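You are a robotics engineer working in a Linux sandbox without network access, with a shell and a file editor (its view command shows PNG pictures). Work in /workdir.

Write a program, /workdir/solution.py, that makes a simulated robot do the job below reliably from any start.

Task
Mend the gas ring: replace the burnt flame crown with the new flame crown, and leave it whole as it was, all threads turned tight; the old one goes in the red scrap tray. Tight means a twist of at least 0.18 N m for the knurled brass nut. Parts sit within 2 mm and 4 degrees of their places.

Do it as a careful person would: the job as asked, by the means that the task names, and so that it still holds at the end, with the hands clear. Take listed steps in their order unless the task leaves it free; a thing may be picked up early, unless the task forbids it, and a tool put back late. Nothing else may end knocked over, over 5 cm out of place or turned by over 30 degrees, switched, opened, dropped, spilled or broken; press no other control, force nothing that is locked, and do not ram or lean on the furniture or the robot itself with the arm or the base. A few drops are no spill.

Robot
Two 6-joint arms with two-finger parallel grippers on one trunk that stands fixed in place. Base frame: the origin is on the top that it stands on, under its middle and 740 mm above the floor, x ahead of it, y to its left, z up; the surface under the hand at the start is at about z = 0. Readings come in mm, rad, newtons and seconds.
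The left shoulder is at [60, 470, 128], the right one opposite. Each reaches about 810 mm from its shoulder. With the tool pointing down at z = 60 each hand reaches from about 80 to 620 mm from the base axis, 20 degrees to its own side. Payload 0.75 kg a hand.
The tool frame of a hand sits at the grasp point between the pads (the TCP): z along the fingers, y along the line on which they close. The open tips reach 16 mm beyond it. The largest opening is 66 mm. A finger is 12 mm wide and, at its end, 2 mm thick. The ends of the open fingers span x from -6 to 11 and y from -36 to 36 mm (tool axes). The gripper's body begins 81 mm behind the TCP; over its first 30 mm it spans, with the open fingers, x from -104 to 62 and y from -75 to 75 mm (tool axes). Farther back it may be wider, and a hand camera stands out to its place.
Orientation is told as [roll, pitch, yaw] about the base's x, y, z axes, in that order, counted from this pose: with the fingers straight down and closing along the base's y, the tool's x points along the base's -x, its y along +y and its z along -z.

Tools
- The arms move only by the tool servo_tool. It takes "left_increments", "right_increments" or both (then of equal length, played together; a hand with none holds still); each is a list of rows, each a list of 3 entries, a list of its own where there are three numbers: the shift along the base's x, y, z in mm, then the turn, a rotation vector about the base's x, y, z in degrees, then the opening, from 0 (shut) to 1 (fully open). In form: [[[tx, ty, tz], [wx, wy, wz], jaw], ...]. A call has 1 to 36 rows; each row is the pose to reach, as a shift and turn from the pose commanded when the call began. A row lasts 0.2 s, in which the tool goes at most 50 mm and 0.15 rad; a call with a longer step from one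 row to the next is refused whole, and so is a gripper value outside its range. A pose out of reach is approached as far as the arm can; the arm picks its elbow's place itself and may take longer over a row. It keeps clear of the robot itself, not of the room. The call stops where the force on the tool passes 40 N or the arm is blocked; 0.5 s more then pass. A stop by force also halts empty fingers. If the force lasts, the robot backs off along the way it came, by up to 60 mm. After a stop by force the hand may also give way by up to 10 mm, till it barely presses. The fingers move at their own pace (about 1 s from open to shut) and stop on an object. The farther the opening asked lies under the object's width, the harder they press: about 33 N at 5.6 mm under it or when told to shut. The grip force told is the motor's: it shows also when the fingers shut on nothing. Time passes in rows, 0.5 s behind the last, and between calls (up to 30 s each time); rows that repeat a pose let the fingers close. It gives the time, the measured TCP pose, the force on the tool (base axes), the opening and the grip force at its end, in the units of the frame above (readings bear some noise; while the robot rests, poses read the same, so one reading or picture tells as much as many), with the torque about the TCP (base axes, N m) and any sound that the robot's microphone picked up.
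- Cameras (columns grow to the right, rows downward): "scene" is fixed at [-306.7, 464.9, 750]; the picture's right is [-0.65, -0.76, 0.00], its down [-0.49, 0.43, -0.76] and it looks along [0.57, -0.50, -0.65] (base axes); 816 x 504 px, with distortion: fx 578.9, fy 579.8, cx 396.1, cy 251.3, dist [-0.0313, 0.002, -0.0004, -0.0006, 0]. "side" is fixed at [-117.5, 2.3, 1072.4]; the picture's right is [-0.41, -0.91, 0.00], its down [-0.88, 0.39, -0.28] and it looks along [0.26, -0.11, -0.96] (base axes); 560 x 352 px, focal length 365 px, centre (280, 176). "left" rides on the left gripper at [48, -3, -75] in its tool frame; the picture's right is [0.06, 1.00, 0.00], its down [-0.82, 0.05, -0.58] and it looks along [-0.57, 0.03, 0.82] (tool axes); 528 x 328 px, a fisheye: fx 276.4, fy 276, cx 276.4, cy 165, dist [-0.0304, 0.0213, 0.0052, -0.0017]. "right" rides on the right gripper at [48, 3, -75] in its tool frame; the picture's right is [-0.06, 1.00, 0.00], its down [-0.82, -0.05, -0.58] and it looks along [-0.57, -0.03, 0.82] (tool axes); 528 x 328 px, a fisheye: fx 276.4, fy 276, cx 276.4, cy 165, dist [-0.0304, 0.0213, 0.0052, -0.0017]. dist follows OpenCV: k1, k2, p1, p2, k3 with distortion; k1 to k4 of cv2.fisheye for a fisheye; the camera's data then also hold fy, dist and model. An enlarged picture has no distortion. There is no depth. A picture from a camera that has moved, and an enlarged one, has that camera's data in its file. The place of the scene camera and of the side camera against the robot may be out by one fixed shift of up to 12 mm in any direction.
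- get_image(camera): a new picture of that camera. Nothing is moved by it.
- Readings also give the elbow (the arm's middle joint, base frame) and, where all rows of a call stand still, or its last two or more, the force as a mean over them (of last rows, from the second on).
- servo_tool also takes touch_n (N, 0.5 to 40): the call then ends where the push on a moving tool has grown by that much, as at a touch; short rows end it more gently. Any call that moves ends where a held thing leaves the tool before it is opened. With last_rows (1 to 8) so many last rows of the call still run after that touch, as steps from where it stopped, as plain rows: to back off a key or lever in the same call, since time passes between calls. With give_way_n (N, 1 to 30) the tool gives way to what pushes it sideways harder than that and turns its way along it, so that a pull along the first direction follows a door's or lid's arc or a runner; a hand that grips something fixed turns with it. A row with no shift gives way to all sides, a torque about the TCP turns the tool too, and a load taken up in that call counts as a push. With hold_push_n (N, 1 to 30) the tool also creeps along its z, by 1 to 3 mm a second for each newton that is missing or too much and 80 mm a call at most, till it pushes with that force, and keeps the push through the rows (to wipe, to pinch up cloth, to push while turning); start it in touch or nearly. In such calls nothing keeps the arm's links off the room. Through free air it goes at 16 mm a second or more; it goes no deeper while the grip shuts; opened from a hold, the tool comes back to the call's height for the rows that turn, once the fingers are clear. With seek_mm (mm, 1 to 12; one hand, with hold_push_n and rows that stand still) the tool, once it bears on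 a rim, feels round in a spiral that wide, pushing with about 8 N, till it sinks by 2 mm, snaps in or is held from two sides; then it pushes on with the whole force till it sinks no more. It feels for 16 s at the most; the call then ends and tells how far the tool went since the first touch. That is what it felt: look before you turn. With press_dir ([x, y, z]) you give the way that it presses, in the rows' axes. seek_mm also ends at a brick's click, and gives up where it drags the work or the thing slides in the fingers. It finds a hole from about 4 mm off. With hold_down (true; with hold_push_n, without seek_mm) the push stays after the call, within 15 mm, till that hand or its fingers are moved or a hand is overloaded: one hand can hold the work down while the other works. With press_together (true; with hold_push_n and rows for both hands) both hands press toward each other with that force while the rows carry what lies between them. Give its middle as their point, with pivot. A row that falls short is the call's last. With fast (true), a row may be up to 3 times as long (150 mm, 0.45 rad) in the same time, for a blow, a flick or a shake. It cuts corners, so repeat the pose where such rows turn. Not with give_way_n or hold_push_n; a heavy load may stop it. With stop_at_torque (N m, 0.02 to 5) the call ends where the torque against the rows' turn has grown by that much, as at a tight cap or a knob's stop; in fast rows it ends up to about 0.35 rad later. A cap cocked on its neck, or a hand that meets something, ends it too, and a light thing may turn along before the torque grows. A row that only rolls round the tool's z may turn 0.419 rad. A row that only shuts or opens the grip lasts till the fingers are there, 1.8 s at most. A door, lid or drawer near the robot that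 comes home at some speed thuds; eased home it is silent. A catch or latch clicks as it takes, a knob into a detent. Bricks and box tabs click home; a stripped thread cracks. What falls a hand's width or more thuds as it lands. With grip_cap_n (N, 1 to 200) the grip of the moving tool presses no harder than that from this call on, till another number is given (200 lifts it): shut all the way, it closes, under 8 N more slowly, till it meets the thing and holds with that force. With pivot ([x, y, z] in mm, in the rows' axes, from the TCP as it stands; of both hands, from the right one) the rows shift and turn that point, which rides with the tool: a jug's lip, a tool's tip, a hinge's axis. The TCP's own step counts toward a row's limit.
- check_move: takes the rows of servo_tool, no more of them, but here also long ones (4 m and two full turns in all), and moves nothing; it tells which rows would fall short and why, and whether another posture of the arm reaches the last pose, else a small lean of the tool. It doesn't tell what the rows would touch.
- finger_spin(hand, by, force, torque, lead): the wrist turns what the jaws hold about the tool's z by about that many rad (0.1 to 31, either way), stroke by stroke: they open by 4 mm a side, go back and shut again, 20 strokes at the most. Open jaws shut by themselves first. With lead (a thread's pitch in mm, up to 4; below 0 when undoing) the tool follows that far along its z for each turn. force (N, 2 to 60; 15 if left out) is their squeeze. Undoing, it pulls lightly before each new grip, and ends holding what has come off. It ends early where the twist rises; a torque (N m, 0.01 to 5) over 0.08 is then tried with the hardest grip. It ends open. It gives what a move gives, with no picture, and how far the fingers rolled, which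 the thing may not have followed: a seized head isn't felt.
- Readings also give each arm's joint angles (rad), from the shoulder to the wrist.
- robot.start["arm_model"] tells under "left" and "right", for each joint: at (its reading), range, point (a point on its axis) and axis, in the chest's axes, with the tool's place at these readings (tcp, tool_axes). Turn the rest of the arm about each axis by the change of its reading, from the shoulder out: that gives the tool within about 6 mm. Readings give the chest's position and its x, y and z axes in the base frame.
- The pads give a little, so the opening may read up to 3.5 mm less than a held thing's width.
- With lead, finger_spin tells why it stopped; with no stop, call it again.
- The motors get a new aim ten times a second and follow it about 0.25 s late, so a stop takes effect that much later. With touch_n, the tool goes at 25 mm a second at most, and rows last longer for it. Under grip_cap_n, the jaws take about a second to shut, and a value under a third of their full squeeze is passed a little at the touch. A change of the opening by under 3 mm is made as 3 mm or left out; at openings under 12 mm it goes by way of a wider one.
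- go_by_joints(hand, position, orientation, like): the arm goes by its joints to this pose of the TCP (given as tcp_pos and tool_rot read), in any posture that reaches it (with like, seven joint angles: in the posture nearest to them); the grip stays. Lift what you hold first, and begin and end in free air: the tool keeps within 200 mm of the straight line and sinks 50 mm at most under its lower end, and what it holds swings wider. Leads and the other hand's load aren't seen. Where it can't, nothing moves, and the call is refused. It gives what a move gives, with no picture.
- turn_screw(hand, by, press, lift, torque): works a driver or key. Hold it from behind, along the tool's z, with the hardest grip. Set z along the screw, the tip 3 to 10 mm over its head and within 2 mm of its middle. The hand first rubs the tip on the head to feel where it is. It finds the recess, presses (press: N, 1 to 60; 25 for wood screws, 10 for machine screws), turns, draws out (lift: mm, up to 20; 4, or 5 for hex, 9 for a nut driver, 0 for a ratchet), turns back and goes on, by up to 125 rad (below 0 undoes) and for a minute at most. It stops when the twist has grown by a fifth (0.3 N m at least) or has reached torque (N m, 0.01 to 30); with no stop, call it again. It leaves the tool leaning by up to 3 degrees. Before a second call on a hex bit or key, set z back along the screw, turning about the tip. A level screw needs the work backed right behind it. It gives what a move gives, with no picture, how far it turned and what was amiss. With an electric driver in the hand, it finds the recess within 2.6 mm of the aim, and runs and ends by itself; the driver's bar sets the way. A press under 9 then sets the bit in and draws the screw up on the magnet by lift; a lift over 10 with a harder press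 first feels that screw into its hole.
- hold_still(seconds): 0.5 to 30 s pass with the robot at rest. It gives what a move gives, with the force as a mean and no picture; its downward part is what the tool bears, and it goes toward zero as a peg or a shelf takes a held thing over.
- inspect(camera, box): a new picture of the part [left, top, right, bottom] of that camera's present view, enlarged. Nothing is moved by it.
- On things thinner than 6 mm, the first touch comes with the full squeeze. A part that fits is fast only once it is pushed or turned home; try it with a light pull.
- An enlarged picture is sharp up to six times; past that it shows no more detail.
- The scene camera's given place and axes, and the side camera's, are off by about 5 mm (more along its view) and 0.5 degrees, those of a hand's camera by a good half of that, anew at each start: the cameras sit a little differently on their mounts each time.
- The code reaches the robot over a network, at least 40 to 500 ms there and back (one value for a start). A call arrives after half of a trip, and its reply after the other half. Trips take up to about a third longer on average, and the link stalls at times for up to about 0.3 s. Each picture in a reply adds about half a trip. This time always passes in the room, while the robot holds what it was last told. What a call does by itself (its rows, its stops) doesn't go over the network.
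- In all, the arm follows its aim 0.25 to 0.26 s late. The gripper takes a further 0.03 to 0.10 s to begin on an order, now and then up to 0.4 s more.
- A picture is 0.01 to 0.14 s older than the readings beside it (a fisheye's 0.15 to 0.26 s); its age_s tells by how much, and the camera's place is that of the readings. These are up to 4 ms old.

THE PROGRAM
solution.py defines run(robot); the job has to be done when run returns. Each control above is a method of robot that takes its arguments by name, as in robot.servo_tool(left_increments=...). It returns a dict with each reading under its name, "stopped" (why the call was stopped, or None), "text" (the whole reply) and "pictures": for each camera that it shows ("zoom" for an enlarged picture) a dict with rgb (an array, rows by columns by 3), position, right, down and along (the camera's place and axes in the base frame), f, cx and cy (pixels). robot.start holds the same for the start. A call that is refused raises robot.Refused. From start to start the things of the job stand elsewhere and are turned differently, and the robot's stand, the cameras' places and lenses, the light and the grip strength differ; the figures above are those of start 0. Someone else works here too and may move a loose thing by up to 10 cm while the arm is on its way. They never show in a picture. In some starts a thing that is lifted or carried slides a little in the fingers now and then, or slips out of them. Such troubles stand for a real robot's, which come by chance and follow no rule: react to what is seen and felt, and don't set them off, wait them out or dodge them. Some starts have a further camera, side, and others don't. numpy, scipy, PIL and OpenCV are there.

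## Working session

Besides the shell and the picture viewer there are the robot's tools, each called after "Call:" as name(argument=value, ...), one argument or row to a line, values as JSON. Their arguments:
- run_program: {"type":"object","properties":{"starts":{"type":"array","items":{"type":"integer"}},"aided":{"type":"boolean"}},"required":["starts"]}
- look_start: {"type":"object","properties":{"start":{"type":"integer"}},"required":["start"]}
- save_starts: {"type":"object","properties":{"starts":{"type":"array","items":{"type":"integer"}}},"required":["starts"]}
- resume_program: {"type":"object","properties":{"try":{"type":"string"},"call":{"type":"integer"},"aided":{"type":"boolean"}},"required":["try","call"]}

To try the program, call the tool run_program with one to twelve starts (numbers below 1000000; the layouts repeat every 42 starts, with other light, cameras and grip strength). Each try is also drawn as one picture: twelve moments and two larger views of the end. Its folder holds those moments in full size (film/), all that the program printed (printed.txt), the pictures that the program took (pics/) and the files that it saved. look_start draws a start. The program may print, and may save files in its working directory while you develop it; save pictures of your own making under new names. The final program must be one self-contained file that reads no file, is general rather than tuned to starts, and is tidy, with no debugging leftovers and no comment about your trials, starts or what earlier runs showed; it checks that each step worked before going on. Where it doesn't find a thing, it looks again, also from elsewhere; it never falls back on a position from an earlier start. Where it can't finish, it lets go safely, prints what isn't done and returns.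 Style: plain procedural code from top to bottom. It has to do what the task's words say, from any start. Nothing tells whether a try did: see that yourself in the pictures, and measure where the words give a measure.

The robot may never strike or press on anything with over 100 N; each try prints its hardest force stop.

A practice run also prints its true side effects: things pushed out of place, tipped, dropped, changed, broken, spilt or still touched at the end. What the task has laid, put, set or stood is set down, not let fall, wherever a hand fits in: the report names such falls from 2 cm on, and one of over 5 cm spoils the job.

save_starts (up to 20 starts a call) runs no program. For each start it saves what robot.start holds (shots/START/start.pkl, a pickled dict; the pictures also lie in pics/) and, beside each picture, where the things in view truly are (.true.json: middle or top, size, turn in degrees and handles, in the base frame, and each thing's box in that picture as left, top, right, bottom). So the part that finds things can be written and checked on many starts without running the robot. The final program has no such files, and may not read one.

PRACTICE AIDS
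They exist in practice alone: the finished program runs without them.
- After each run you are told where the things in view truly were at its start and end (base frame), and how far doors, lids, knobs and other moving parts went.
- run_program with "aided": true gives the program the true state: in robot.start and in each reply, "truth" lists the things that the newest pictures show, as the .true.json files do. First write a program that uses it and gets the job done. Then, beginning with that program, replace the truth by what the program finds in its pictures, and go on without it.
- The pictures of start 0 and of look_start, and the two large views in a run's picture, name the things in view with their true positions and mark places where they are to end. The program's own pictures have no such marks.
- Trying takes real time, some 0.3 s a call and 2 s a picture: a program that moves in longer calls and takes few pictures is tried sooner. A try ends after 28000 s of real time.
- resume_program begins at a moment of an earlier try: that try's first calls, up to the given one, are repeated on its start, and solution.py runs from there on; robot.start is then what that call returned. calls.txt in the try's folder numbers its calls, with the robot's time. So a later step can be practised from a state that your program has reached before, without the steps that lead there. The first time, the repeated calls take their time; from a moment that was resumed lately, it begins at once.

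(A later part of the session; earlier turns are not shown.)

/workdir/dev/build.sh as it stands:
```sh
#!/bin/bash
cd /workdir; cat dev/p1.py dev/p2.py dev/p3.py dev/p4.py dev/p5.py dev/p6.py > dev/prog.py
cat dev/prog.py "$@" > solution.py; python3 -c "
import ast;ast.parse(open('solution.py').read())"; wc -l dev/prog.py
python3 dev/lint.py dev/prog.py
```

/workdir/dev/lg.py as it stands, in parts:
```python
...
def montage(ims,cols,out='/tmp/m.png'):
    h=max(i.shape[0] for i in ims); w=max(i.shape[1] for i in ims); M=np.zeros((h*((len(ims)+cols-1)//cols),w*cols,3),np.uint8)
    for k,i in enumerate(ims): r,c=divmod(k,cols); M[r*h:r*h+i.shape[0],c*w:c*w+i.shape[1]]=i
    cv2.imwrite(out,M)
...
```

Call:
run_program(
  starts=[184,171,175,182,185,187,189,191,192,193,195,197],
  aided=true,
)

```text
start 184: the program ran to its end; ended at 1343 s after 1061 calls; force stops 0; side effects: none; picture: runs/042_start184/film.png
truly, at the start (base frame, mm): cast iron gas ring middle [282.0, -27.0, 41.0], turned -135.0 degrees; new flame crown middle [491.0, 395.0, 7.0], turned -104.0 degrees; enamel burner cap middle [310.0, 2.0, 65.0], turned -135.0 degrees; pan support middle [310.0, 2.0, 75.0], turned -135.0 degrees; knurled brass nut middle [310.0, 2.0, 76.0], turned -135.0 degrees; burnt flame crown middle [310.0, 2.0, 53.0], turned -135.0 degrees; scrap top [226.0, -339.0, 4.0], turned -59.0 degrees; red scrap tray middle [226.0, -339.0, 13.0], turned -59.0 degrees; leaflet middle [603.0, -74.0, 133.0], turned -91.0 degrees
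truly, at the end (base frame, mm): cast iron gas ring middle [281.0, -24.0, 41.0], turned -135.0 degrees; new flame crown middle [310.0, 4.0, 53.0], turned -165.0 degrees; enamel burner cap middle [309.0, 4.0, 64.0], turned 177.0 degrees; pan support middle [308.0, 3.0, 75.0], turned -134.0 degrees; knurled brass nut middle [309.0, 4.0, 75.0], turned 89.0 degrees; burnt flame crown middle [225.0, -341.0, 11.0], turned -162.0 degrees; scrap top [226.0, -339.0, 4.0], turned -59.0 degrees; red scrap tray middle [226.0, -339.0, 13.0], turned -59.0 degrees; short mould end middle [360.0, 582.0, 35.0], turned 0.0 degrees; draining block middle [360.0, 610.0, 10.0], turned -90.0 degrees
Bringing the cap to the table: the cap slipped out of the fingers.
Bringing the support to the base: the support does not lie right.
Bringing the support to the base: the support does not lie right.
The gas ring is mended.
calls 1061 cpu 85

start 171: the program ran to its end; ended at 1258 s after 798 calls; force stops 0; side effects: none; picture: runs/042_start171/film.png
truly, at the start (base frame, mm): cast iron gas ring middle [284.0, 66.0, 41.0], turned -62.0 degrees; new flame crown middle [213.0, 369.0, 7.0], turned -106.0 degrees; enamel burner cap middle [265.0, 102.0, 65.0], turned -62.0 degrees; pan support middle [265.0, 102.0, 75.0], turned -62.0 degrees; knurled brass nut middle [265.0, 102.0, 76.0], turned -62.0 degrees; burnt flame crown middle [265.0, 102.0, 53.0], turned -62.0 degrees; scrap top [461.0, -372.0, 4.0], turned -63.0 degrees; leaflet middle [574.0, 25.0, 133.0], turned -87.0 degrees; short mould end middle [360.0, 582.0, 35.0], turned 0.0 degrees; draining block middle [360.0, 610.0, 10.0], turned -90.0 degrees; short mould end middle [360.0, 638.0,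 35.0], turned 0.0 degrees; red scrap tray middle [461.0, -372.0, 13.0], turned -63.0 degrees
truly, at the end (base frame, mm): cast iron gas ring middle [287.0, 66.0, 41.0], turned -64.0 degrees; new flame crown middle [269.0, 102.0, 53.0], turned -138.0 degrees; enamel burner cap middle [270.0, 103.0, 64.0], turned -76.0 degrees; pan support middle [269.0, 102.0, 75.0], turned -64.0 degrees; knurled brass nut middle [269.0, 102.0, 75.0], turned -161.0 degrees; burnt flame crown middle [463.0, -371.0, 11.0], turned -123.0 degrees; scrap top [461.0, -372.0, 4.0], turned -63.0 degrees; red scrap tray middle [461.0, -372.0, 13.0], turned -63.0 degrees; short mould end middle [360.0, 582.0, 35.0], turned 0.0 degrees; draining block middle [360.0, 610.0, 10.0], turned -90.0 degrees; short mould end middle [360.0, 638.0, 35.0], turned 0.0 degrees
The gas ring is mended.
calls 798 cpu 71

start 175: the program ran to its end; ended at 1134 s after 820 calls; force stops 0; side effects: none; picture: runs/042_start175/film.png
truly, at the start (base frame, mm): cast iron gas ring middle [293.0, 27.0, 41.0], turned -24.0 degrees; new flame crown middle [400.0, 341.0, 7.0], turned 125.0 degrees; enamel burner cap middle [256.0, 44.0, 65.0], turned -24.0 degrees; pan support middle [256.0, 44.0, 75.0], turned -24.0 degrees; knurled brass nut middle [256.0, 44.0, 76.0], turned -24.0 degrees; burnt flame crown middle [256.0, 44.0, 53.0], turned -24.0 degrees; scrap top [431.0, -402.0, 4.0], turned -65.0 degrees; leaflet middle [618.0, -91.0, 133.0], turned -90.0 degrees; red scrap tray middle [431.0, -402.0, 13.0], turned -65.0 degrees
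truly, at the end (base frame, mm): cast iron gas ring middle [292.0, 29.0, 41.0], turned -25.0 degrees; new flame crown middle [256.0, 45.0, 53.0], turned 80.0 degrees; enamel burner cap middle [256.0, 45.0, 64.0], turned -25.0 degrees; pan support middle [255.0, 46.0, 75.0], turned -25.0 degrees; knurled brass nut middle [256.0, 46.0, 75.0], turned -63.0 degrees; burnt flame crown middle [432.0, -400.0, 11.0], turned -79.0 degrees; scrap top [431.0, -402.0, 4.0], turned -65.0 degrees; red scrap tray middle [431.0, -402.0, 13.0], turned -65.0 degrees; short mould end middle [360.0, 582.0, 35.0], turned 0.0 degrees; draining block middle [360.0, 610.0, 10.0], turned -90.0 degrees; short mould end middle [360.0, 638.0, 35.0], turned 0.0 degrees
The gas ring is mended.
calls 820 cpu 80

start 182: the program ran to its end; ended at 1155 s after 865 calls; force stops 0; side effects: none; picture: runs/042_start182/film.png
truly, at the start (base frame, mm): cast iron gas ring middle [277.0, -18.0, 41.0], turned -68.0 degrees; new flame crown middle [196.0, 410.0, 7.0], turned 12.0 degrees; enamel burner cap middle [262.0, 19.0, 65.0], turned -68.0 degrees; pan support middle [262.0, 19.0, 75.0], turned -68.0 degrees; knurled brass nut middle [262.0, 19.0, 76.0], turned -68.0 degrees; burnt flame crown middle [262.0, 19.0, 53.0], turned -68.0 degrees; scrap top [241.0, -357.0, 4.0], turned -107.0 degrees; leaflet middle [561.0, -92.0, 133.0], turned -79.0 degrees; red scrap tray middle [241.0, -357.0, 13.0], turned -107.0 degrees; short mould end middle [360.0, 532.0, 35.0], turned 0.0 degrees
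truly, at the end (base frame, mm): cast iron gas ring middle [276.0, -15.0, 41.0], turned -69.0 degrees; new flame crown middle [261.0, 22.0, 53.0], turned -24.0 degrees; enamel burner cap middle [261.0, 21.0, 64.0], turned -58.0 degrees; pan support middle [260.0, 21.0, 75.0], turned -69.0 degrees; knurled brass nut middle [261.0, 22.0, 75.0], turned -179.0 degrees; burnt flame crown middle [238.0, -358.0, 11.0], turned -107.0 degrees; scrap top [241.0, -357.0, 4.0], turned -107.0 degrees; red scrap tray middle [241.0, -357.0, 13.0], turned -107.0 degrees; short mould end middle [360.0, 532.0, 35.0], turned 0.0 degrees; short mould end middle [360.0, 588.0, 35.0], turned 0.0 degrees; draining block middle [360.0, 560.0, 10.0], turned -90.0 degrees; leaflet middle [561.0, -92.0, 133.0], turned -79.0 degrees
Bringing the support to the base: the support slipped out of the fingers.
The gas ring is mended.
calls 865 cpu 76

start 185: the program ran to its end; ended at 1202 s after 895 calls; force stops 0; side effects: none; picture: runs/042_start185/film.png
truly, at the start (base frame, mm): cast iron gas ring middle [244.0, -61.0, 41.0], turned -50.0 degrees; new flame crown middle [297.0, 404.0, 7.0], turned 39.0 degrees; enamel burner cap middle [218.0, -30.0, 65.0], turned -50.0 degrees; pan support middle [218.0, -30.0, 75.0], turned -50.0 degrees; knurled brass nut middle [218.0, -30.0, 76.0], turned -50.0 degrees; burnt flame crown middle [218.0, -30.0, 53.0], turned -50.0 degrees; scrap top [229.0, -427.0, 4.0], turned -85.0 degrees; leaflet middle [608.0, -48.0, 133.0], turned -85.0 degrees; red scrap tray middle [229.0, -427.0, 13.0], turned -85.0 degrees
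truly, at the end (base frame, mm): cast iron gas ring middle [243.0, -65.0, 41.0], turned -50.0 degrees; new flame crown middle [216.0, -34.0, 53.0], turned -20.0 degrees; enamel burner cap middle [217.0, -34.0, 64.0], turned -51.0 degrees; pan support middle [216.0, -34.0, 75.0], turned -50.0 degrees; knurled brass nut middle [217.0, -34.0, 75.0], turned -112.0 degrees; burnt flame crown middle [229.0, -425.0, 11.0], turned -99.0 degrees; scrap top [229.0, -427.0, 4.0], turned -85.0 degrees; red scrap tray middle [229.0, -427.0, 13.0], turned -85.0 degrees; short mould end middle [360.0, 582.0, 35.0], turned 0.0 degrees; draining block middle [360.0, 610.0, 10.0], turned -90.0 degrees; short mould end middle [360.0, 638.0, 35.0], turned 0.0 degrees
Bringing the support to the base: the support does not lie right.
The gas ring is mended.
calls 895 cpu 67

start 187: the program ran to its end; ended at 1238 s after 1006 calls; force stops 0; side effects: none; picture: runs/042_start187/film.png
truly, at the start (base frame, mm): cast iron gas ring middle [313.0, -99.0, 41.0], turned -119.0 degrees; new flame crown middle [275.0, 178.0, 7.0], turned 151.0 degrees; enamel burner cap middle [333.0, -64.0, 65.0], turned -119.0 degrees; pan support middle [333.0, -64.0, 75.0], turned -119.0 degrees; knurled brass nut middle [333.0, -64.0, 76.0], turned -119.0 degrees; burnt flame crown middle [333.0, -64.0, 53.0], turned -119.0 degrees; scrap top [295.0, -396.0, 4.0], turned -60.0 degrees; red scrap tray middle [295.0, -396.0, 13.0], turned -60.0 degrees; leaflet middle [586.0, -155.0, 133.0], turned -88.0 degrees
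truly, at the end (base frame, mm): cast iron gas ring middle [313.0, -100.0, 41.0], turned -119.0 degrees; new flame crown middle [333.0, -65.0, 53.0], turned 151.0 degrees; enamel burner cap middle [332.0, -65.0, 64.0], turned -124.0 degrees; pan support middle [333.0, -65.0, 75.0], turned -119.0 degrees; knurled brass nut middle [333.0, -65.0, 75.0], turned 38.0 degrees; burnt flame crown middle [291.0, -396.0, 11.0], turned -149.0 degrees; scrap top [295.0, -396.0, 4.0], turned -60.0 degrees; red scrap tray middle [295.0, -396.0, 13.0], turned -60.0 degrees; short mould end middle [360.0, 532.0, 35.0], turned 0.0 degrees; short mould end middle [360.0, 588.0, 35.0], turned 0.0 degrees; draining block middle [360.0, 560.0, 10.0], turned -90.0 degrees; leaflet middle [586.0, -155.0, 133.0], turned -88.0 degrees
Bringing the cap to the table: the cap slipped out of the fingers.
Bringing the new crown to the base: the new crown is not where it was.
Bringing the support to the base: the support does not lie right.
The gas ring is mended.
calls 1006 cpu 105

start 189: the program ran to its end; ended at 1107 s after 878 calls; force stops 0; side effects: none; picture: runs/042_start189/film.png
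truly, at the start (base frame, mm): cast iron gas ring middle [242.0, 49.0, 41.0], turned -137.0 degrees; new flame crown middle [329.0, 287.0, 7.0], turned 32.0 degrees; enamel burner cap middle [272.0, 77.0, 65.0], turned -137.0 degrees; pan support middle [272.0, 77.0, 75.0], turned -137.0 degrees; knurled brass nut middle [272.0, 77.0, 76.0], turned -137.0 degrees; burnt flame crown middle [272.0, 77.0, 53.0], turned -137.0 degrees; scrap top [338.0, -421.0, 4.0], turned -67.0 degrees; leaflet middle [529.0, -63.0, 133.0], turned -88.0 degrees; short mould end middle [360.0, 582.0, 35.0], turned 0.0 degrees; red scrap tray middle [338.0, -421.0, 13.0], turned -67.0 degrees; draining block middle [360.0, 610.0, 10.0], turned -90.0 degrees; short mould end middle [360.0, 638.0, 35.0], turned 0.0 degrees
truly, at the end (base frame, mm): cast iron gas ring middle [241.0, 49.0, 41.0], turned -137.0 degrees; new flame crown middle [270.0, 77.0, 53.0], turned -1.0 degrees; enamel burner cap middle [271.0, 76.0, 64.0], turned -135.0 degrees; pan support middle [271.0, 77.0, 75.0], turned -137.0 degrees; knurled brass nut middle [271.0, 77.0, 75.0], turned 164.0 degrees; burnt flame crown middle [341.0, -421.0, 11.0], turned 173.0 degrees; scrap top [338.0, -421.0, 4.0], turned -67.0 degrees; red scrap tray middle [338.0, -421.0, 13.0], turned -67.0 degrees; short mould end middle [360.0, 582.0, 35.0], turned 0.0 degrees; draining block middle [360.0, 610.0, 10.0], turned -90.0 degrees; short mould end middle [360.0, 638.0, 35.0], turned 0.0 degrees; leaflet middle [529.0, -63.0, 133.0], turned -88.0 degrees
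Bringing the support to the table: the support slipped out of the fingers.
Bringing the cap to the base: the cap slipped out of the fingers.
The gas ring is mended.
calls 878 cpu 69

start 191: the program ran to its end; ended at 1075 s after 789 calls; force stops 0; side effects: none; picture: runs/042_start191/film.png
truly, at the start (base frame, mm): cast iron gas ring middle [229.0, 41.0, 41.0], turned -128.0 degrees; new flame crown middle [264.0, 316.0, 7.0], turned 33.0 degrees; enamel burner cap middle [254.0, 73.0, 65.0], turned -128.0 degrees; pan support middle [254.0, 73.0, 75.0], turned -128.0 degrees; knurled brass nut middle [254.0, 73.0, 76.0], turned -128.0 degrees; burnt flame crown middle [254.0, 73.0, 53.0], turned -128.0 degrees; scrap top [243.0, -349.0, 4.0], turned -70.0 degrees; leaflet middle [512.0, -127.0, 133.0], turned -84.0 degrees; red scrap tray middle [243.0, -349.0, 13.0], turned -70.0 degrees; short mould end middle [310.0, 582.0, 35.0], turned 0.0 degrees
truly, at the end (base frame, mm): cast iron gas ring middle [229.0, 41.0, 41.0], turned -128.0 degrees; new flame crown middle [254.0, 73.0, 53.0], turned 22.0 degrees; enamel burner cap middle [254.0, 72.0, 64.0], turned -126.0 degrees; pan support middle [254.0, 73.0, 75.0], turned -128.0 degrees; knurled brass nut middle [254.0, 73.0, 75.0], turned 145.0 degrees; burnt flame crown middle [244.0, -349.0, 11.0], turned -130.0 degrees; scrap top [246.0, -351.0, 4.0], turned -70.0 degrees; red scrap tray middle [246.0, -351.0, 13.0], turned -70.0 degrees; short mould end middle [310.0, 582.0, 35.0], turned 0.0 degrees; draining block middle [310.0, 610.0, 10.0], turned -90.0 degrees; short mould end middle [310.0, 638.0, 35.0], turned 0.0 degrees; leaflet middle [512.0, -127.0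, 133.0], turned -84.0 degrees
The gas ring is mended.
calls 789 cpu 78

start 192: the program ran to its end; ended at 1357 s after 1055 calls; force stops 0; side effects: none; picture: runs/042_start192/film.png
truly, at the start (base frame, mm): cast iron gas ring middle [246.0, -38.0, 41.0], turned -33.0 degrees; new flame crown middle [295.0, 339.0, 7.0], turned 34.0 degrees; enamel burner cap middle [212.0, -16.0, 65.0], turned -33.0 degrees; pan support middle [212.0, -16.0, 75.0], turned -33.0 degrees; knurled brass nut middle [212.0, -16.0, 76.0], turned -33.0 degrees; burnt flame crown middle [212.0, -16.0, 53.0], turned -33.0 degrees; scrap top [256.0, -308.0, 4.0], turned -94.0 degrees; red scrap tray middle [256.0, -308.0, 13.0], turned -94.0 degrees; leaflet middle [577.0, 99.0, 133.0], turned -89.0 degrees
truly, at the end (base frame, mm): cast iron gas ring middle [245.0, -41.0, 41.0], turned -33.0 degrees; new flame crown middle [211.0, -20.0, 53.0], turned -2.0 degrees; enamel burner cap middle [211.0, -18.0, 64.0], turned -42.0 degrees; pan support middle [210.0, -19.0, 75.0], turned -33.0 degrees; knurled brass nut middle [211.0, -19.0, 75.0], turned 34.0 degrees; burnt flame crown middle [254.0, -308.0, 11.0], turned -63.0 degrees; scrap top [256.0, -308.0, 4.0], turned -94.0 degrees; red scrap tray middle [256.0, -308.0, 13.0], turned -94.0 degrees; short mould end middle [360.0, 582.0, 35.0], turned 0.0 degrees; draining block middle [360.0, 610.0, 10.0], turned -90.0 degrees; short mould end middle [360.0, 638.0, 35.0], turned 0.0 degrees; leaflet middle [577.0, 99.0, 133.0], turned -89.0 degrees
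Bringing the cap to the base: the cap slipped out of the fingers.
Bringing the nut to the base: the nut slipped out of the fingers.
Bringing the support to the base: the support does not lie right.
The gas ring is mended.
calls 1055 cpu 75

start 193: the program ran to its end; ended at 1385 s after 821 calls; force stops 0; side effects: none; picture: runs/042_start193/film.png
truly, at the start (base frame, mm): cast iron gas ring middle [285.0, 27.0, 41.0], turned -95.0 degrees; new flame crown middle [309.0, 241.0, 7.0], turned 109.0 degrees; enamel burner cap middle [288.0, 67.0, 65.0], turned -95.0 degrees; pan support middle [288.0, 67.0, 75.0], turned -95.0 degrees; knurled brass nut middle [288.0, 67.0, 76.0], turned -95.0 degrees; burnt flame crown middle [288.0, 67.0, 53.0], turned -95.0 degrees; scrap top [318.0, -347.0, 4.0], turned -114.0 degrees; leaflet middle [580.0, 92.0, 133.0], turned -101.0 degrees; red scrap tray middle [318.0, -347.0, 13.0], turned -114.0 degrees
truly, at the end (base frame, mm): cast iron gas ring middle [283.0, 30.0, 41.0], turned -95.0 degrees; new flame crown middle [286.0, 69.0, 53.0], turned 160.0 degrees; enamel burner cap middle [287.0, 69.0, 64.0], turned -109.0 degrees; pan support middle [286.0, 70.0, 75.0], turned -94.0 degrees; knurled brass nut middle [287.0, 70.0, 75.0], turned 146.0 degrees; burnt flame crown middle [318.0, -347.0, 11.0], turned -145.0 degrees; scrap top [318.0, -347.0, 4.0], turned -114.0 degrees; red scrap tray middle [318.0, -347.0, 13.0], turned -114.0 degrees; short mould end middle [360.0, 582.0, 35.0], turned 0.0 degrees; draining block middle [360.0, 610.0, 10.0], turned -90.0 degrees; short mould end middle [360.0, 638.0, 35.0], turned 0.0 degrees
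Bringing the new crown to the base: the new crown is not where it was.
The gas ring is mended.
calls 821 cpu 73

start 195: the program ran to its end; ended at 1215 s after 799 calls; force stops 0; side effects: none; picture: runs/042_start195/film.png
truly, at the start (base frame, mm): cast iron gas ring middle [288.0, -96.0, 41.0], turned -36.0 degrees; new flame crown middle [271.0, 300.0, 7.0], turned -124.0 degrees; enamel burner cap middle [256.0, -73.0, 65.0], turned -36.0 degrees; pan support middle [256.0, -73.0, 75.0], turned -36.0 degrees; knurled brass nut middle [256.0, -73.0, 76.0], turned -36.0 degrees; burnt flame crown middle [256.0, -73.0, 53.0], turned -36.0 degrees; scrap top [361.0, -422.0, 4.0], turned -116.0 degrees; leaflet middle [606.0, -30.0, 133.0], turned -96.0 degrees; red scrap tray middle [361.0, -422.0, 13.0], turned -116.0 degrees
truly, at the end (base frame, mm): cast iron gas ring middle [288.0, -97.0, 41.0], turned -36.0 degrees; new flame crown middle [256.0, -73.0, 53.0], turned -155.0 degrees; enamel burner cap middle [255.0, -73.0, 64.0], turned -46.0 degrees; pan support middle [255.0, -73.0, 75.0], turned -36.0 degrees; knurled brass nut middle [255.0, -73.0, 75.0], turned -133.0 degrees; burnt flame crown middle [360.0, -422.0, 11.0], turned -102.0 degrees; scrap top [361.0, -422.0, 4.0], turned -116.0 degrees; red scrap tray middle [361.0, -422.0, 13.0], turned -116.0 degrees; short mould end middle [360.0, 582.0, 35.0], turned 0.0 degrees; draining block middle [360.0, 610.0, 10.0], turned -90.0 degrees; short mould end middle [360.0, 638.0, 35.0], turned 0.0 degrees
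The gas ring is mended.
calls 799 cpu 59

start 197: the program ran to its end; ended at 1147 s after 848 calls; force stops 0; side effects: none; picture: runs/042_start197/film.png
truly, at the start (base frame, mm): cast iron gas ring middle [322.0, -150.0, 41.0], turned -106.0 degrees; new flame crown middle [362.0, 368.0, 7.0], turned 100.0 degrees; enamel burner cap middle [333.0, -111.0, 65.0], turned -106.0 degrees; pan support middle [333.0, -111.0, 75.0], turned -106.0 degrees; knurled brass nut middle [333.0, -111.0, 76.0], turned -106.0 degrees; burnt flame crown middle [333.0, -111.0, 53.0], turned -106.0 degrees; scrap top [378.0, -397.0, 4.0], turned -67.0 degrees; red scrap tray middle [378.0, -397.0, 13.0], turned -67.0 degrees; leaflet middle [579.0, 7.0, 133.0], turned -92.0 degrees
truly, at the end (base frame, mm): cast iron gas ring middle [321.0, -152.0, 41.0], turned -106.0 degrees; new flame crown middle [332.0, -114.0, 53.0], turned 59.0 degrees; enamel burner cap middle [332.0, -113.0, 64.0], turned -110.0 degrees; pan support middle [332.0, -113.0, 75.0], turned -105.0 degrees; knurled brass nut middle [331.0, -113.0, 75.0], turned -158.0 degrees; burnt flame crown middle [378.0, -398.0, 11.0], turned -143.0 degrees; scrap top [378.0, -397.0, 4.0], turned -67.0 degrees; red scrap tray middle [378.0, -397.0, 13.0], turned -67.0 degrees; short mould end middle [360.0, 582.0, 35.0], turned 0.0 degrees; draining block middle [360.0, 610.0, 10.0], turned -90.0 degrees; short mould end middle [360.0, 638.0, 35.0], turned 0.0 degrees
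Bringing the cap to the table: the cap slipped out of the fingers.
The gas ring is mended.
calls 848 cpu 61
```

```bash
cd /workdir && dev/build.sh && mkdir -p dev/old/v42 && cp dev/p[1-6].py dev/old/v42/ && cmp solution.py dev/prog.py && grep -n "truth\|pickle\|open(\|import \|debug\|print(" solution.py; md5sum solution.py
```

```text
1242 dev/prog.py
unused: ['run'] long lines: []
10:import cv2
11:import numpy as np
12:from scipy.spatial.transform import Rotation
1205:            print(f'Bringing the {name} to the {goal}: {trouble}.')
1218:            print(f'Clearing the hands: {trouble}.')
1219:    print('Not done: the hands are not clear.')
1228:        print(f'Not done: bringing the {name} to the {goal}.')
1230:        print('The gas ring is mended.')
ac94aae3e9ba7bc7961423a4949fe706  solution.py
```

Call:
run_program(
  starts=[30,31,32,33,34,35,36,37,38,39,40,41],
  aided=false,
)

```text
start 30: the program ran to its end; ended at 1233 s after 911 calls; force stops 0; side effects: none; picture: runs/043_start30/film.png
truly, at the start (base frame, mm): cast iron gas ring middle [292.0, -85.0, 41.0], turned -127.0 degrees; new flame crown middle [142.0, 255.0, 7.0], turned 94.0 degrees; enamel burner cap middle [316.0, -53.0, 65.0], turned -127.0 degrees; pan support middle [316.0, -53.0, 75.0], turned -127.0 degrees; knurled brass nut middle [316.0, -53.0, 76.0], turned -127.0 degrees; burnt flame crown middle [316.0, -53.0, 53.0], turned -127.0 degrees; scrap top [306.0, -377.0, 4.0], turned -55.0 degrees; red scrap tray middle [306.0, -377.0, 13.0], turned -55.0 degrees; leaflet middle [603.0, -47.0, 133.0], turned -96.0 degrees
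truly, at the end (base frame, mm): cast iron gas ring middle [291.0, -87.0, 41.0], turned -127.0 degrees; new flame crown middle [315.0, -55.0, 53.0], turned -96.0 degrees; enamel burner cap middle [315.0, -55.0, 64.0], turned -70.0 degrees; pan support middle [314.0, -55.0, 75.0], turned -127.0 degrees; knurled brass nut middle [315.0, -55.0, 75.0], turned 3.0 degrees; burnt flame crown middle [305.0, -378.0, 11.0], turned -160.0 degrees; scrap top [306.0, -377.0, 4.0], turned -55.0 degrees; red scrap tray middle [306.0, -377.0, 13.0], turned -55.0 degrees; short mould end middle [360.0, 582.0, 35.0], turned 0.0 degrees; draining block middle [360.0, 610.0, 10.0], turned -90.0 degrees; short mould end middle [360.0, 638.0, 35.0], turned 0.0 degrees
Bringing the nut to the table: the nut slipped out of the fingers.
The gas ring is mended.

start 31: the program ran to its end; ended at 332 s after 316 calls; force stops 0; side effects: none; picture: runs/043_start31/film.png
truly, at the start (base frame, mm): cast iron gas ring middle [210.0, 33.0, 41.0], turned -79.0 degrees; new flame crown middle [339.0, 283.0, 7.0], turned 57.0 degrees; enamel burner cap middle [202.0, 72.0, 65.0], turned -79.0 degrees; pan support middle [202.0, 72.0, 75.0], turned -79.0 degrees; knurled brass nut middle [202.0, 72.0, 76.0], turned -79.0 degrees; burnt flame crown middle [202.0, 72.0, 53.0], turned -79.0 degrees; scrap top [362.0, -350.0, 4.0], turned -126.0 degrees; leaflet middle [562.0, 54.0, 133.0], turned -92.0 degrees; red scrap tray middle [362.0, -350.0, 13.0], turned -126.0 degrees; short mould end middle [360.0, 582.0, 35.0], turned 0.0 degrees; draining block middle [360.0, 610.0, 10.0], turned -90.0 degrees; short mould end middle [360.0, 638.0, 35.0], turned 0.0 degrees
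truly, at the end (base frame, mm): cast iron gas ring middle [210.0, 33.0, 41.0], turned -79.0 degrees; new flame crown middle [339.0, 283.0, 7.0], turned 57.0 degrees; enamel burner cap middle [202.0, 72.0, 65.0], turned -79.0 degrees; pan support middle [205.0, 91.0, 80.0], turned -80.0 degrees; knurled brass nut middle [202.0, 72.0, 76.0], turned -79.0 degrees; burnt flame crown middle [202.0, 72.0, 53.0], turned -79.0 degrees; scrap top [362.0, -350.0, 4.0], turned -126.0 degrees; red scrap tray middle [362.0, -350.0, 13.0], turned -126.0 degrees; short mould end middle [360.0, 582.0, 35.0], turned 0.0 degrees; draining block middle [360.0, 610.0, 10.0], turned -90.0 degrees; short mould end middle [360.0, 638.0, 35.0], turned 0.0 degrees
Bringing the support to the table: the support slipped out of the fingers.
Bringing the support to the table: the support slipped out of the fingers.
Bringing the support to the table: the hand met something.
Bringing the support to the table: the hand met something.
Bringing the support to the table: the hand met something.
Bringing the support to the table: the hand met something.
Bringing the support to the table: the hand met something.
Bringing the support to the table: the hand met something.
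Bringing the support to the table: the hand met something.
Bringing the support to the table: the hand met something.
Not done: bringing the support to the table.
Not done: bringing the nut to the table.
Not done: bringing the cap to the table.
Not done: bringing the old crown to the tray.
Not done: bringing the new crown to the base.
Not done: bringing the cap to the base.
Not done: bringing the nut to the base.
Not done: bringing the support to the base.

start 32: the program ran to its end; ended at 1181 s after 774 calls; force stops 0; side effects: none; picture: runs/043_start32/film.png
truly, at the start (base frame, mm): cast iron gas ring middle [217.0, -137.0, 41.0], turned -117.0 degrees; new flame crown middle [203.0, 96.0, 7.0], turned -161.0 degrees; enamel burner cap middle [235.0, -101.0, 65.0], turned -117.0 degrees; pan support middle [235.0, -101.0, 75.0], turned -117.0 degrees; knurled brass nut middle [235.0, -101.0, 76.0], turned -117.0 degrees; burnt flame crown middle [235.0, -101.0, 53.0], turned -117.0 degrees; scrap top [334.0, -410.0, 4.0], turned -113.0 degrees; red scrap tray middle [334.0, -410.0, 13.0], turned -113.0 degrees; short mould end middle [260.0, 582.0, 35.0], turned 0.0 degrees; short mould end middle [260.0, 638.0, 35.0], turned 0.0 degrees; draining block middle [260.0, 610.0, 10.0], turned -90.0 degrees
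truly, at the end (base frame, mm): cast iron gas ring middle [215.0, -140.0, 41.0], turned -118.0 degrees; new flame crown middle [234.0, -104.0, 53.0], turned -163.0 degrees; enamel burner cap middle [234.0, -105.0, 64.0], turned -176.0 degrees; pan support middle [234.0, -104.0, 75.0], turned -117.0 degrees; knurled brass nut middle [234.0, -104.0, 75.0], turned 29.0 degrees; burnt flame crown middle [333.0, -411.0, 11.0], turned -173.0 degrees; scrap top [334.0, -410.0, 4.0], turned -113.0 degrees; red scrap tray middle [334.0, -410.0, 13.0], turned -113.0 degrees; short mould end middle [260.0, 582.0, 35.0], turned 0.0 degrees; draining block middle [260.0, 610.0, 10.0], turned -90.0 degrees; short mould end middle [260.0, 638.0, 35.0], turned 0.0 degrees
The gas ring is mended.

start 33: the program ran to its end; ended at 1423 s after 870 calls; force stops 1, the hardest at 51 N; side effects: none; picture: runs/043_start33/film.png
truly, at the start (base frame, mm): cast iron gas ring middle [270.0, -79.0, 41.0], turned -129.0 degrees; new flame crown middle [295.0, 271.0, 7.0], turned 165.0 degrees; enamel burner cap middle [295.0, -47.0, 65.0], turned -129.0 degrees; pan support middle [295.0, -47.0, 75.0], turned -129.0 degrees; knurled brass nut middle [295.0, -47.0, 76.0], turned -129.0 degrees; burnt flame crown middle [295.0, -47.0, 53.0], turned -129.0 degrees; scrap top [416.0, -419.0, 4.0], turned -84.0 degrees; leaflet middle [571.0, -20.0, 133.0], turned -83.0 degrees; red scrap tray middle [416.0, -419.0, 13.0], turned -84.0 degrees
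truly, at the end (base frame, mm): cast iron gas ring middle [269.0, -81.0, 41.0], turned -129.0 degrees; new flame crown middle [294.0, -51.0, 53.0], turned 141.0 degrees; enamel burner cap middle [294.0, -50.0, 64.0], turned -136.0 degrees; pan support middle [292.0, -50.0, 75.0], turned -130.0 degrees; knurled brass nut middle [294.0, -50.0, 75.0], turned 60.0 degrees; burnt flame crown middle [418.0, -417.0, 11.0], turned 171.0 degrees; scrap top [416.0, -419.0, 4.0], turned -84.0 degrees; red scrap tray middle [416.0, -419.0, 13.0], turned -84.0 degrees; short mould end middle [360.0, 582.0, 35.0], turned 0.0 degrees; draining block middle [360.0, 610.0, 10.0], turned -90.0 degrees
Bringing the nut to the table: stopped in row 3 (right hand): the force on the tool passed its limit at 51 N (the readings are from after the stop); the commanded pose is now the measured one.
Bringing the cap to the base: the cap slipped out of the fingers.
The gas ring is mended.

start 34: the program ran to its end; ended at 1052 s after 817 calls; force stops 0; side effects: none; picture: runs/043_start34/film.png
truly, at the start (base frame, mm): cast iron gas ring middle [233.0, -114.0, 41.0], turned -39.0 degrees; new flame crown middle [233.0, 158.0, 7.0], turned -14.0 degrees; enamel burner cap middle [201.0, -89.0, 65.0], turned -39.0 degrees; pan support middle [201.0, -89.0, 75.0], turned -39.0 degrees; knurled brass nut middle [201.0, -89.0, 76.0], turned -39.0 degrees; burnt flame crown middle [201.0, -89.0, 53.0], turned -39.0 degrees; scrap top [385.0, -408.0, 4.0], turned -112.0 degrees; short mould end middle [360.0, 582.0, 35.0], turned 0.0 degrees; short mould end middle [360.0, 638.0, 35.0], turned 0.0 degrees; draining block middle [360.0, 610.0, 10.0], turned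 -90.0 degrees; red scrap tray middle [385.0, -408.0, 13.0], turned -112.0 degrees; leaflet middle [616.0, 108.0, 133.0], turned -87.0 degrees
truly, at the end (base frame, mm): cast iron gas ring middle [232.0, -114.0, 41.0], turned -38.0 degrees; new flame crown middle [200.0, -89.0, 53.0], turned -23.0 degrees; enamel burner cap middle [201.0, -89.0, 64.0], turned -68.0 degrees; pan support middle [200.0, -90.0, 75.0], turned -38.0 degrees; knurled brass nut middle [200.0, -89.0, 75.0], turned -170.0 degrees; burnt flame crown middle [385.0, -409.0, 11.0], turned -97.0 degrees; scrap top [385.0, -408.0, 4.0], turned -112.0 degrees; red scrap tray middle [385.0, -408.0, 13.0], turned -112.0 degrees; short mould end middle [360.0, 638.0, 35.0], turned 0.0 degrees
The gas ring is mended.

start 35: the program ran to its end; ended at 1489 s after 929 calls; force stops 0; side effects: none; picture: runs/043_start35/film.png
truly, at the start (base frame, mm): cast iron gas ring middle [217.0, -22.0, 41.0], turned -114.0 degrees; new flame crown middle [188.0, 268.0, 7.0], turned 86.0 degrees; enamel burner cap middle [233.0, 14.0, 65.0], turned -114.0 degrees; pan support middle [233.0, 14.0, 75.0], turned -114.0 degrees; knurled brass nut middle [233.0, 14.0, 76.0], turned -114.0 degrees; burnt flame crown middle [233.0, 14.0, 53.0], turned -114.0 degrees; scrap top [449.0, -401.0, 4.0], turned -57.0 degrees; leaflet middle [550.0, 25.0, 133.0], turned -106.0 degrees; red scrap tray middle [449.0, -401.0, 13.0], turned -57.0 degrees
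truly, at the end (base frame, mm): cast iron gas ring middle [217.0, -22.0, 41.0], turned -114.0 degrees; new flame crown middle [233.0, 15.0, 53.0], turned 68.0 degrees; enamel burner cap middle [233.0, 15.0, 64.0], turned -108.0 degrees; pan support middle [232.0, 15.0, 75.0], turned -114.0 degrees; knurled brass nut middle [233.0, 15.0, 75.0], turned 130.0 degrees; burnt flame crown middle [448.0, -402.0, 11.0], turned -178.0 degrees; scrap top [449.0, -401.0, 4.0], turned -57.0 degrees; red scrap tray middle [449.0, -401.0, 13.0], turned -57.0 degrees; short mould end middle [360.0, 582.0, 35.0], turned 0.0 degrees; draining block middle [360.0, 610.0, 10.0], turned -90.0 degrees; short mould end middle [360.0, 638.0, 35.0], turned 0.0 degrees
Bringing the nut to the table: the nut slipped out of the fingers.
The gas ring is mended.

start 36: the program ran to its end; ended at 1143 s after 840 calls; force stops 0; side effects: none; picture: runs/043_start36/film.png
truly, at the start (base frame, mm): cast iron gas ring middle [296.0, -14.0, 41.0], turned -120.0 degrees; new flame crown middle [368.0, 305.0, 7.0], turned 135.0 degrees; enamel burner cap middle [317.0, 20.0, 65.0], turned -120.0 degrees; pan support middle [317.0, 20.0, 75.0], turned -120.0 degrees; knurled brass nut middle [317.0, 20.0, 76.0], turned -120.0 degrees; burnt flame crown middle [317.0, 20.0, 53.0], turned -120.0 degrees; scrap top [493.0, -389.0, 4.0], turned -73.0 degrees; leaflet middle [595.0, -23.0, 133.0], turned -88.0 degrees; red scrap tray middle [493.0, -389.0, 13.0], turned -73.0 degrees
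truly, at the end (base frame, mm): cast iron gas ring middle [295.0, -12.0, 41.0], turned -120.0 degrees; new flame crown middle [316.0, 23.0, 53.0], turned 90.0 degrees; enamel burner cap middle [316.0, 23.0, 64.0], turned -79.0 degrees; pan support middle [315.0, 23.0, 75.0], turned -119.0 degrees; knurled brass nut middle [315.0, 23.0, 75.0], turned 55.0 degrees; burnt flame crown middle [495.0, -387.0, 11.0], turned -178.0 degrees; scrap top [493.0, -389.0, 4.0], turned -73.0 degrees; short mould end middle [360.0, 582.0, 35.0], turned 0.0 degrees; red scrap tray middle [493.0, -389.0, 13.0], turned -73.0 degrees; draining block middle [360.0, 610.0, 10.0], turned -90.0 degrees; short mould end middle [360.0, 638.0, 35.0], turned 0.0 degrees
The gas ring is mended.

start 37: the program ran to its end; ended at 1012 s after 838 calls; force stops 0; side effects: none; picture: runs/043_start37/film.png
truly, at the start (base frame, mm): cast iron gas ring middle [274.0, 26.0, 41.0], turned -47.0 degrees; new flame crown middle [161.0, 338.0, 7.0], turned -48.0 degrees; enamel burner cap middle [246.0, 55.0, 65.0], turned -47.0 degrees; pan support middle [246.0, 55.0, 75.0], turned -47.0 degrees; knurled brass nut middle [246.0, 55.0, 76.0], turned -47.0 degrees; burnt flame crown middle [246.0, 55.0, 53.0], turned -47.0 degrees; scrap top [365.0, -296.0, 4.0], turned -109.0 degrees; leaflet middle [568.0, -107.0, 133.0], turned -92.0 degrees; red scrap tray middle [365.0, -296.0, 13.0], turned -109.0 degrees
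truly, at the end (base frame, mm): cast iron gas ring middle [271.0, 29.0, 41.0], turned -47.0 degrees; new flame crown middle [244.0, 58.0, 53.0], turned -62.0 degrees; enamel burner cap middle [244.0, 59.0, 64.0], turned -31.0 degrees; pan support middle [244.0, 59.0, 75.0], turned -47.0 degrees; knurled brass nut middle [244.0, 58.0, 75.0], turned -160.0 degrees; burnt flame crown middle [364.0, -295.0, 11.0], turned -79.0 degrees; scrap top [364.0, -296.0, 4.0], turned -109.0 degrees; red scrap tray middle [364.0, -296.0, 13.0], turned -109.0 degrees; short mould end middle [360.0, 582.0, 35.0], turned 0.0 degrees; draining block middle [360.0, 610.0, 10.0], turned -90.0 degrees; short mould end middle [360.0, 638.0, 35.0], turned 0.0 degrees; leaflet middle [568.0, -107.0, 133.0], turned -92.0 degrees
The gas ring is mended.

start 38: the program ran to its end; ended at 1101 s after 867 calls; force stops 0; side effects: none; picture: runs/043_start38/film.png
truly, at the start (base frame, mm): cast iron gas ring middle [230.0, 20.0, 41.0], turned -67.0 degrees; new flame crown middle [293.0, 365.0, 7.0], turned 118.0 degrees; enamel burner cap middle [215.0, 57.0, 65.0], turned -67.0 degrees; pan support middle [215.0, 57.0, 75.0], turned -67.0 degrees; knurled brass nut middle [215.0, 57.0, 76.0], turned -67.0 degrees; burnt flame crown middle [215.0, 57.0, 53.0], turned -67.0 degrees; scrap top [372.0, -356.0, 4.0], turned -56.0 degrees; leaflet middle [619.0, 1.0, 133.0], turned -92.0 degrees; red scrap tray middle [372.0, -356.0, 13.0], turned -56.0 degrees
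truly, at the end (base frame, mm): cast iron gas ring middle [230.0, 21.0, 41.0], turned -68.0 degrees; new flame crown middle [215.0, 57.0, 53.0], turned 67.0 degrees; enamel burner cap middle [215.0, 57.0, 64.0], turned -20.0 degrees; pan support middle [214.0, 58.0, 75.0], turned -68.0 degrees; knurled brass nut middle [215.0, 58.0, 75.0], turned 149.0 degrees; burnt flame crown middle [376.0, -351.0, 11.0], turned -116.0 degrees; scrap top [372.0, -356.0, 4.0], turned -56.0 degrees; red scrap tray middle [372.0, -356.0, 13.0], turned -56.0 degrees; short mould end middle [360.0, 582.0, 35.0], turned 0.0 degrees; draining block middle [360.0, 610.0, 10.0], turned -90.0 degrees; short mould end middle [360.0, 638.0, 35.0], turned 0.0 degrees
Bringing the new crown to the base: the new crown slipped out of the fingers.
The gas ring is mended.

start 39: the program ran to its end; ended at 1192 s after 883 calls; force stops 0; side effects: none; picture: runs/043_start39/film.png
truly, at the start (base frame, mm): cast iron gas ring middle [202.0, -36.0, 41.0], turned -76.0 degrees; new flame crown middle [279.0, 315.0, 7.0], turned -133.0 degrees; enamel burner cap middle [192.0, 4.0, 65.0], turned -76.0 degrees; pan support middle [192.0, 4.0, 75.0], turned -76.0 degrees; knurled brass nut middle [192.0, 4.0, 76.0], turned -76.0 degrees; burnt flame crown middle [192.0, 4.0, 53.0], turned -76.0 degrees; scrap top [307.0, -338.0, 4.0], turned -93.0 degrees; leaflet middle [538.0, -7.0, 133.0], turned -104.0 degrees; red scrap tray middle [307.0, -338.0, 13.0], turned -93.0 degrees
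truly, at the end (base frame, mm): cast iron gas ring middle [201.0, -34.0, 41.0], turned -76.0 degrees; new flame crown middle [192.0, 4.0, 53.0], turned 179.0 degrees; enamel burner cap middle [192.0, 4.0, 64.0], turned -78.0 degrees; pan support middle [192.0, 5.0, 75.0], turned -77.0 degrees; knurled brass nut middle [192.0, 5.0, 75.0], turned 108.0 degrees; burnt flame crown middle [310.0, -335.0, 11.0], turned -122.0 degrees; scrap top [307.0, -338.0, 4.0], turned -93.0 degrees; red scrap tray middle [307.0, -338.0, 13.0], turned -93.0 degrees; short mould end middle [360.0, 582.0, 35.0], turned 0.0 degrees; draining block middle [360.0, 610.0, 10.0], turned -90.0 degrees; short mould end middle [360.0, 638.0, 35.0], turned 0.0 degrees
The gas ring is mended.

start 40: the program ran to its end; ended at 1364 s after 824 calls; force stops 0; side effects: none; picture: runs/043_start40/film.png
truly, at the start (base frame, mm): cast iron gas ring middle [229.0, 13.0, 41.0], turned -63.0 degrees; new flame crown middle [310.0, 237.0, 7.0], turned 174.0 degrees; enamel burner cap middle [211.0, 48.0, 65.0], turned -63.0 degrees; pan support middle [211.0, 48.0, 75.0], turned -63.0 degrees; knurled brass nut middle [211.0, 48.0, 76.0], turned -63.0 degrees; burnt flame crown middle [211.0, 48.0, 53.0], turned -63.0 degrees; scrap top [355.0, -490.0, 4.0], turned -64.0 degrees; leaflet middle [526.0, -65.0, 133.0], turned -88.0 degrees; red scrap tray middle [355.0, -490.0, 13.0], turned -64.0 degrees
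truly, at the end (base frame, mm): cast iron gas ring middle [229.0, 14.0, 41.0], turned -63.0 degrees; new flame crown middle [211.0, 49.0, 53.0], turned 147.0 degrees; enamel burner cap middle [211.0, 49.0, 64.0], turned -69.0 degrees; pan support middle [210.0, 48.0, 75.0], turned -62.0 degrees; knurled brass nut middle [210.0, 49.0, 75.0], turned -128.0 degrees; burnt flame crown middle [355.0, -490.0, 11.0], turned -139.0 degrees; scrap top [355.0, -489.0, 4.0], turned -64.0 degrees; red scrap tray middle [355.0, -489.0, 13.0], turned -64.0 degrees; short mould end middle [360.0, 532.0, 35.0], turned 0.0 degrees; short mould end middle [360.0, 588.0, 35.0], turned 0.0 degrees; draining block middle [360.0, 560.0, 10.0], turned -90.0 degrees; leaflet middle [526.0, -65.0, 133.0], turned -88.0 degrees
The gas ring is mended.

start 41: the program ran to its end; ended at 1066 s after 853 calls; force stops 0; side effects: none; picture: runs/043_start41/film.png
truly, at the start (base frame, mm): cast iron gas ring middle [337.0, -46.0, 41.0], turned -138.0 degrees; new flame crown middle [209.0, 242.0, 7.0], turned -172.0 degrees; enamel burner cap middle [366.0, -18.0, 65.0], turned -138.0 degrees; pan support middle [366.0, -18.0, 75.0], turned -138.0 degrees; knurled brass nut middle [366.0, -18.0, 76.0], turned -138.0 degrees; burnt flame crown middle [366.0, -19.0, 53.0], turned -138.0 degrees; scrap top [388.0, -341.0, 4.0], turned -92.0 degrees; red scrap tray middle [388.0, -341.0, 13.0], turned -92.0 degrees; leaflet middle [615.0, 8.0, 133.0], turned -87.0 degrees
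truly, at the end (base frame, mm): cast iron gas ring middle [335.0, -48.0, 41.0], turned -138.0 degrees; new flame crown middle [365.0, -20.0, 53.0], turned -167.0 degrees; enamel burner cap middle [366.0, -20.0, 64.0], turned -173.0 degrees; pan support middle [364.0, -20.0, 75.0], turned -138.0 degrees; knurled brass nut middle [365.0, -21.0, 75.0], turned -7.0 degrees; burnt flame crown middle [391.0, -339.0, 11.0], turned 179.0 degrees; scrap top [388.0, -341.0, 4.0], turned -92.0 degrees; red scrap tray middle [388.0, -341.0, 13.0], turned -92.0 degrees; short mould end middle [360.0, 582.0, 35.0], turned 0.0 degrees; draining block middle [360.0, 610.0, 10.0], turned -90.0 degrees; short mould end middle [360.0, 638.0, 35.0], turned 0.0 degrees
The gas ring is mended.
```

```bash
cd /workdir && ls runs/043_start31 runs/043_start31/pics | tr '\n' ' ' | sed 's/[0-9]*_[a-z]*\.json //g' | cut -c1-900; echo; sed -n '1,3p;100,112p' runs/043_start31/calls.txt | cut -c1-160; ls runs/043_start33/pics | tail -8 | tr '\n' ' '; grep -n -i "stop" runs/043_start33/calls.txt | head -3 | cut -c1-200
```

```text
runs/043_start31: calls.txt film film.png pics printed.txt solution.py  runs/043_start31/pics: 000_left.png 000_right.png 000_scene.png 000_side.png 003_zoom.png 008_zoom.png 009_side.png 011_zoom.png 012_side.png 013_zoom.png 014_side.png 015_zoom.png 016_side.png 017_scene.png 020_left.png 022_zoom.png 024_left.png 025_zoom.png 029_left.png 030_zoom.png 044_left.png 045_zoom.png 066_left.png 067_zoom.png 068_left.png 070_zoom.png 071_side.png 072_scene.png 075_left.png 076_zoom.png 078_left.png 079_zoom.png 083_left.png 084_zoom.png 092_left.png 093_zoom.png 116_left.png 117_zoom.png 118_left.png 120_zoom.png 121_side.png 122_scene.png 125_left.png 126_zoom.png 128_left.png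 129_zoom.png 133_left.png 134_zoom.png 146_side.png 147_scene.png 151_left.png 152_zoom.png 154_left.png 155_zoom.png 159_left.png 160_zoom.png 173_side.png 174_scene.png 178_left.png 179_zoom.png 181_left.png 182_z

1 1.2 s servo_tool
2 4.1 s servo_tool
3 4.2 s inspect
100 122.6 s inspect
101 127.6 s get_image
102 127.7 s inspect
103 128.1 s get_image
104 128.1 s get_image
105 130.5 s servo_tool
106 131.7 s servo_tool
107 131.7 s get_image
108 131.8 s inspect
109 133.5 s servo_tool
110 133.5 s get_image
111 133.6 s inspect
112 135.2 s servo_tool
913_right.json 913_right.png 914_zoom.json 914_zoom.png 920_right.json 920_right.png 921_zoom.json 921_zoom.png 
```

```bash
cd /workdir && python3 - <<'E'
import sys; sys.path.insert(0,'dev')
from lg import *
r=lambda p: cv2.imread('runs/'+p)
ims=[r('043_start31/pics/118_left.png'),r('043_start31/pics/133_left.png'),r('043_start33/pics/920_right.png'),cv2.resize(r('043_start33/pics/921_zoom.png'),None,fx=0.62,fy=0.62)]
montage(ims,2)
E
```

```text
(no output)
```

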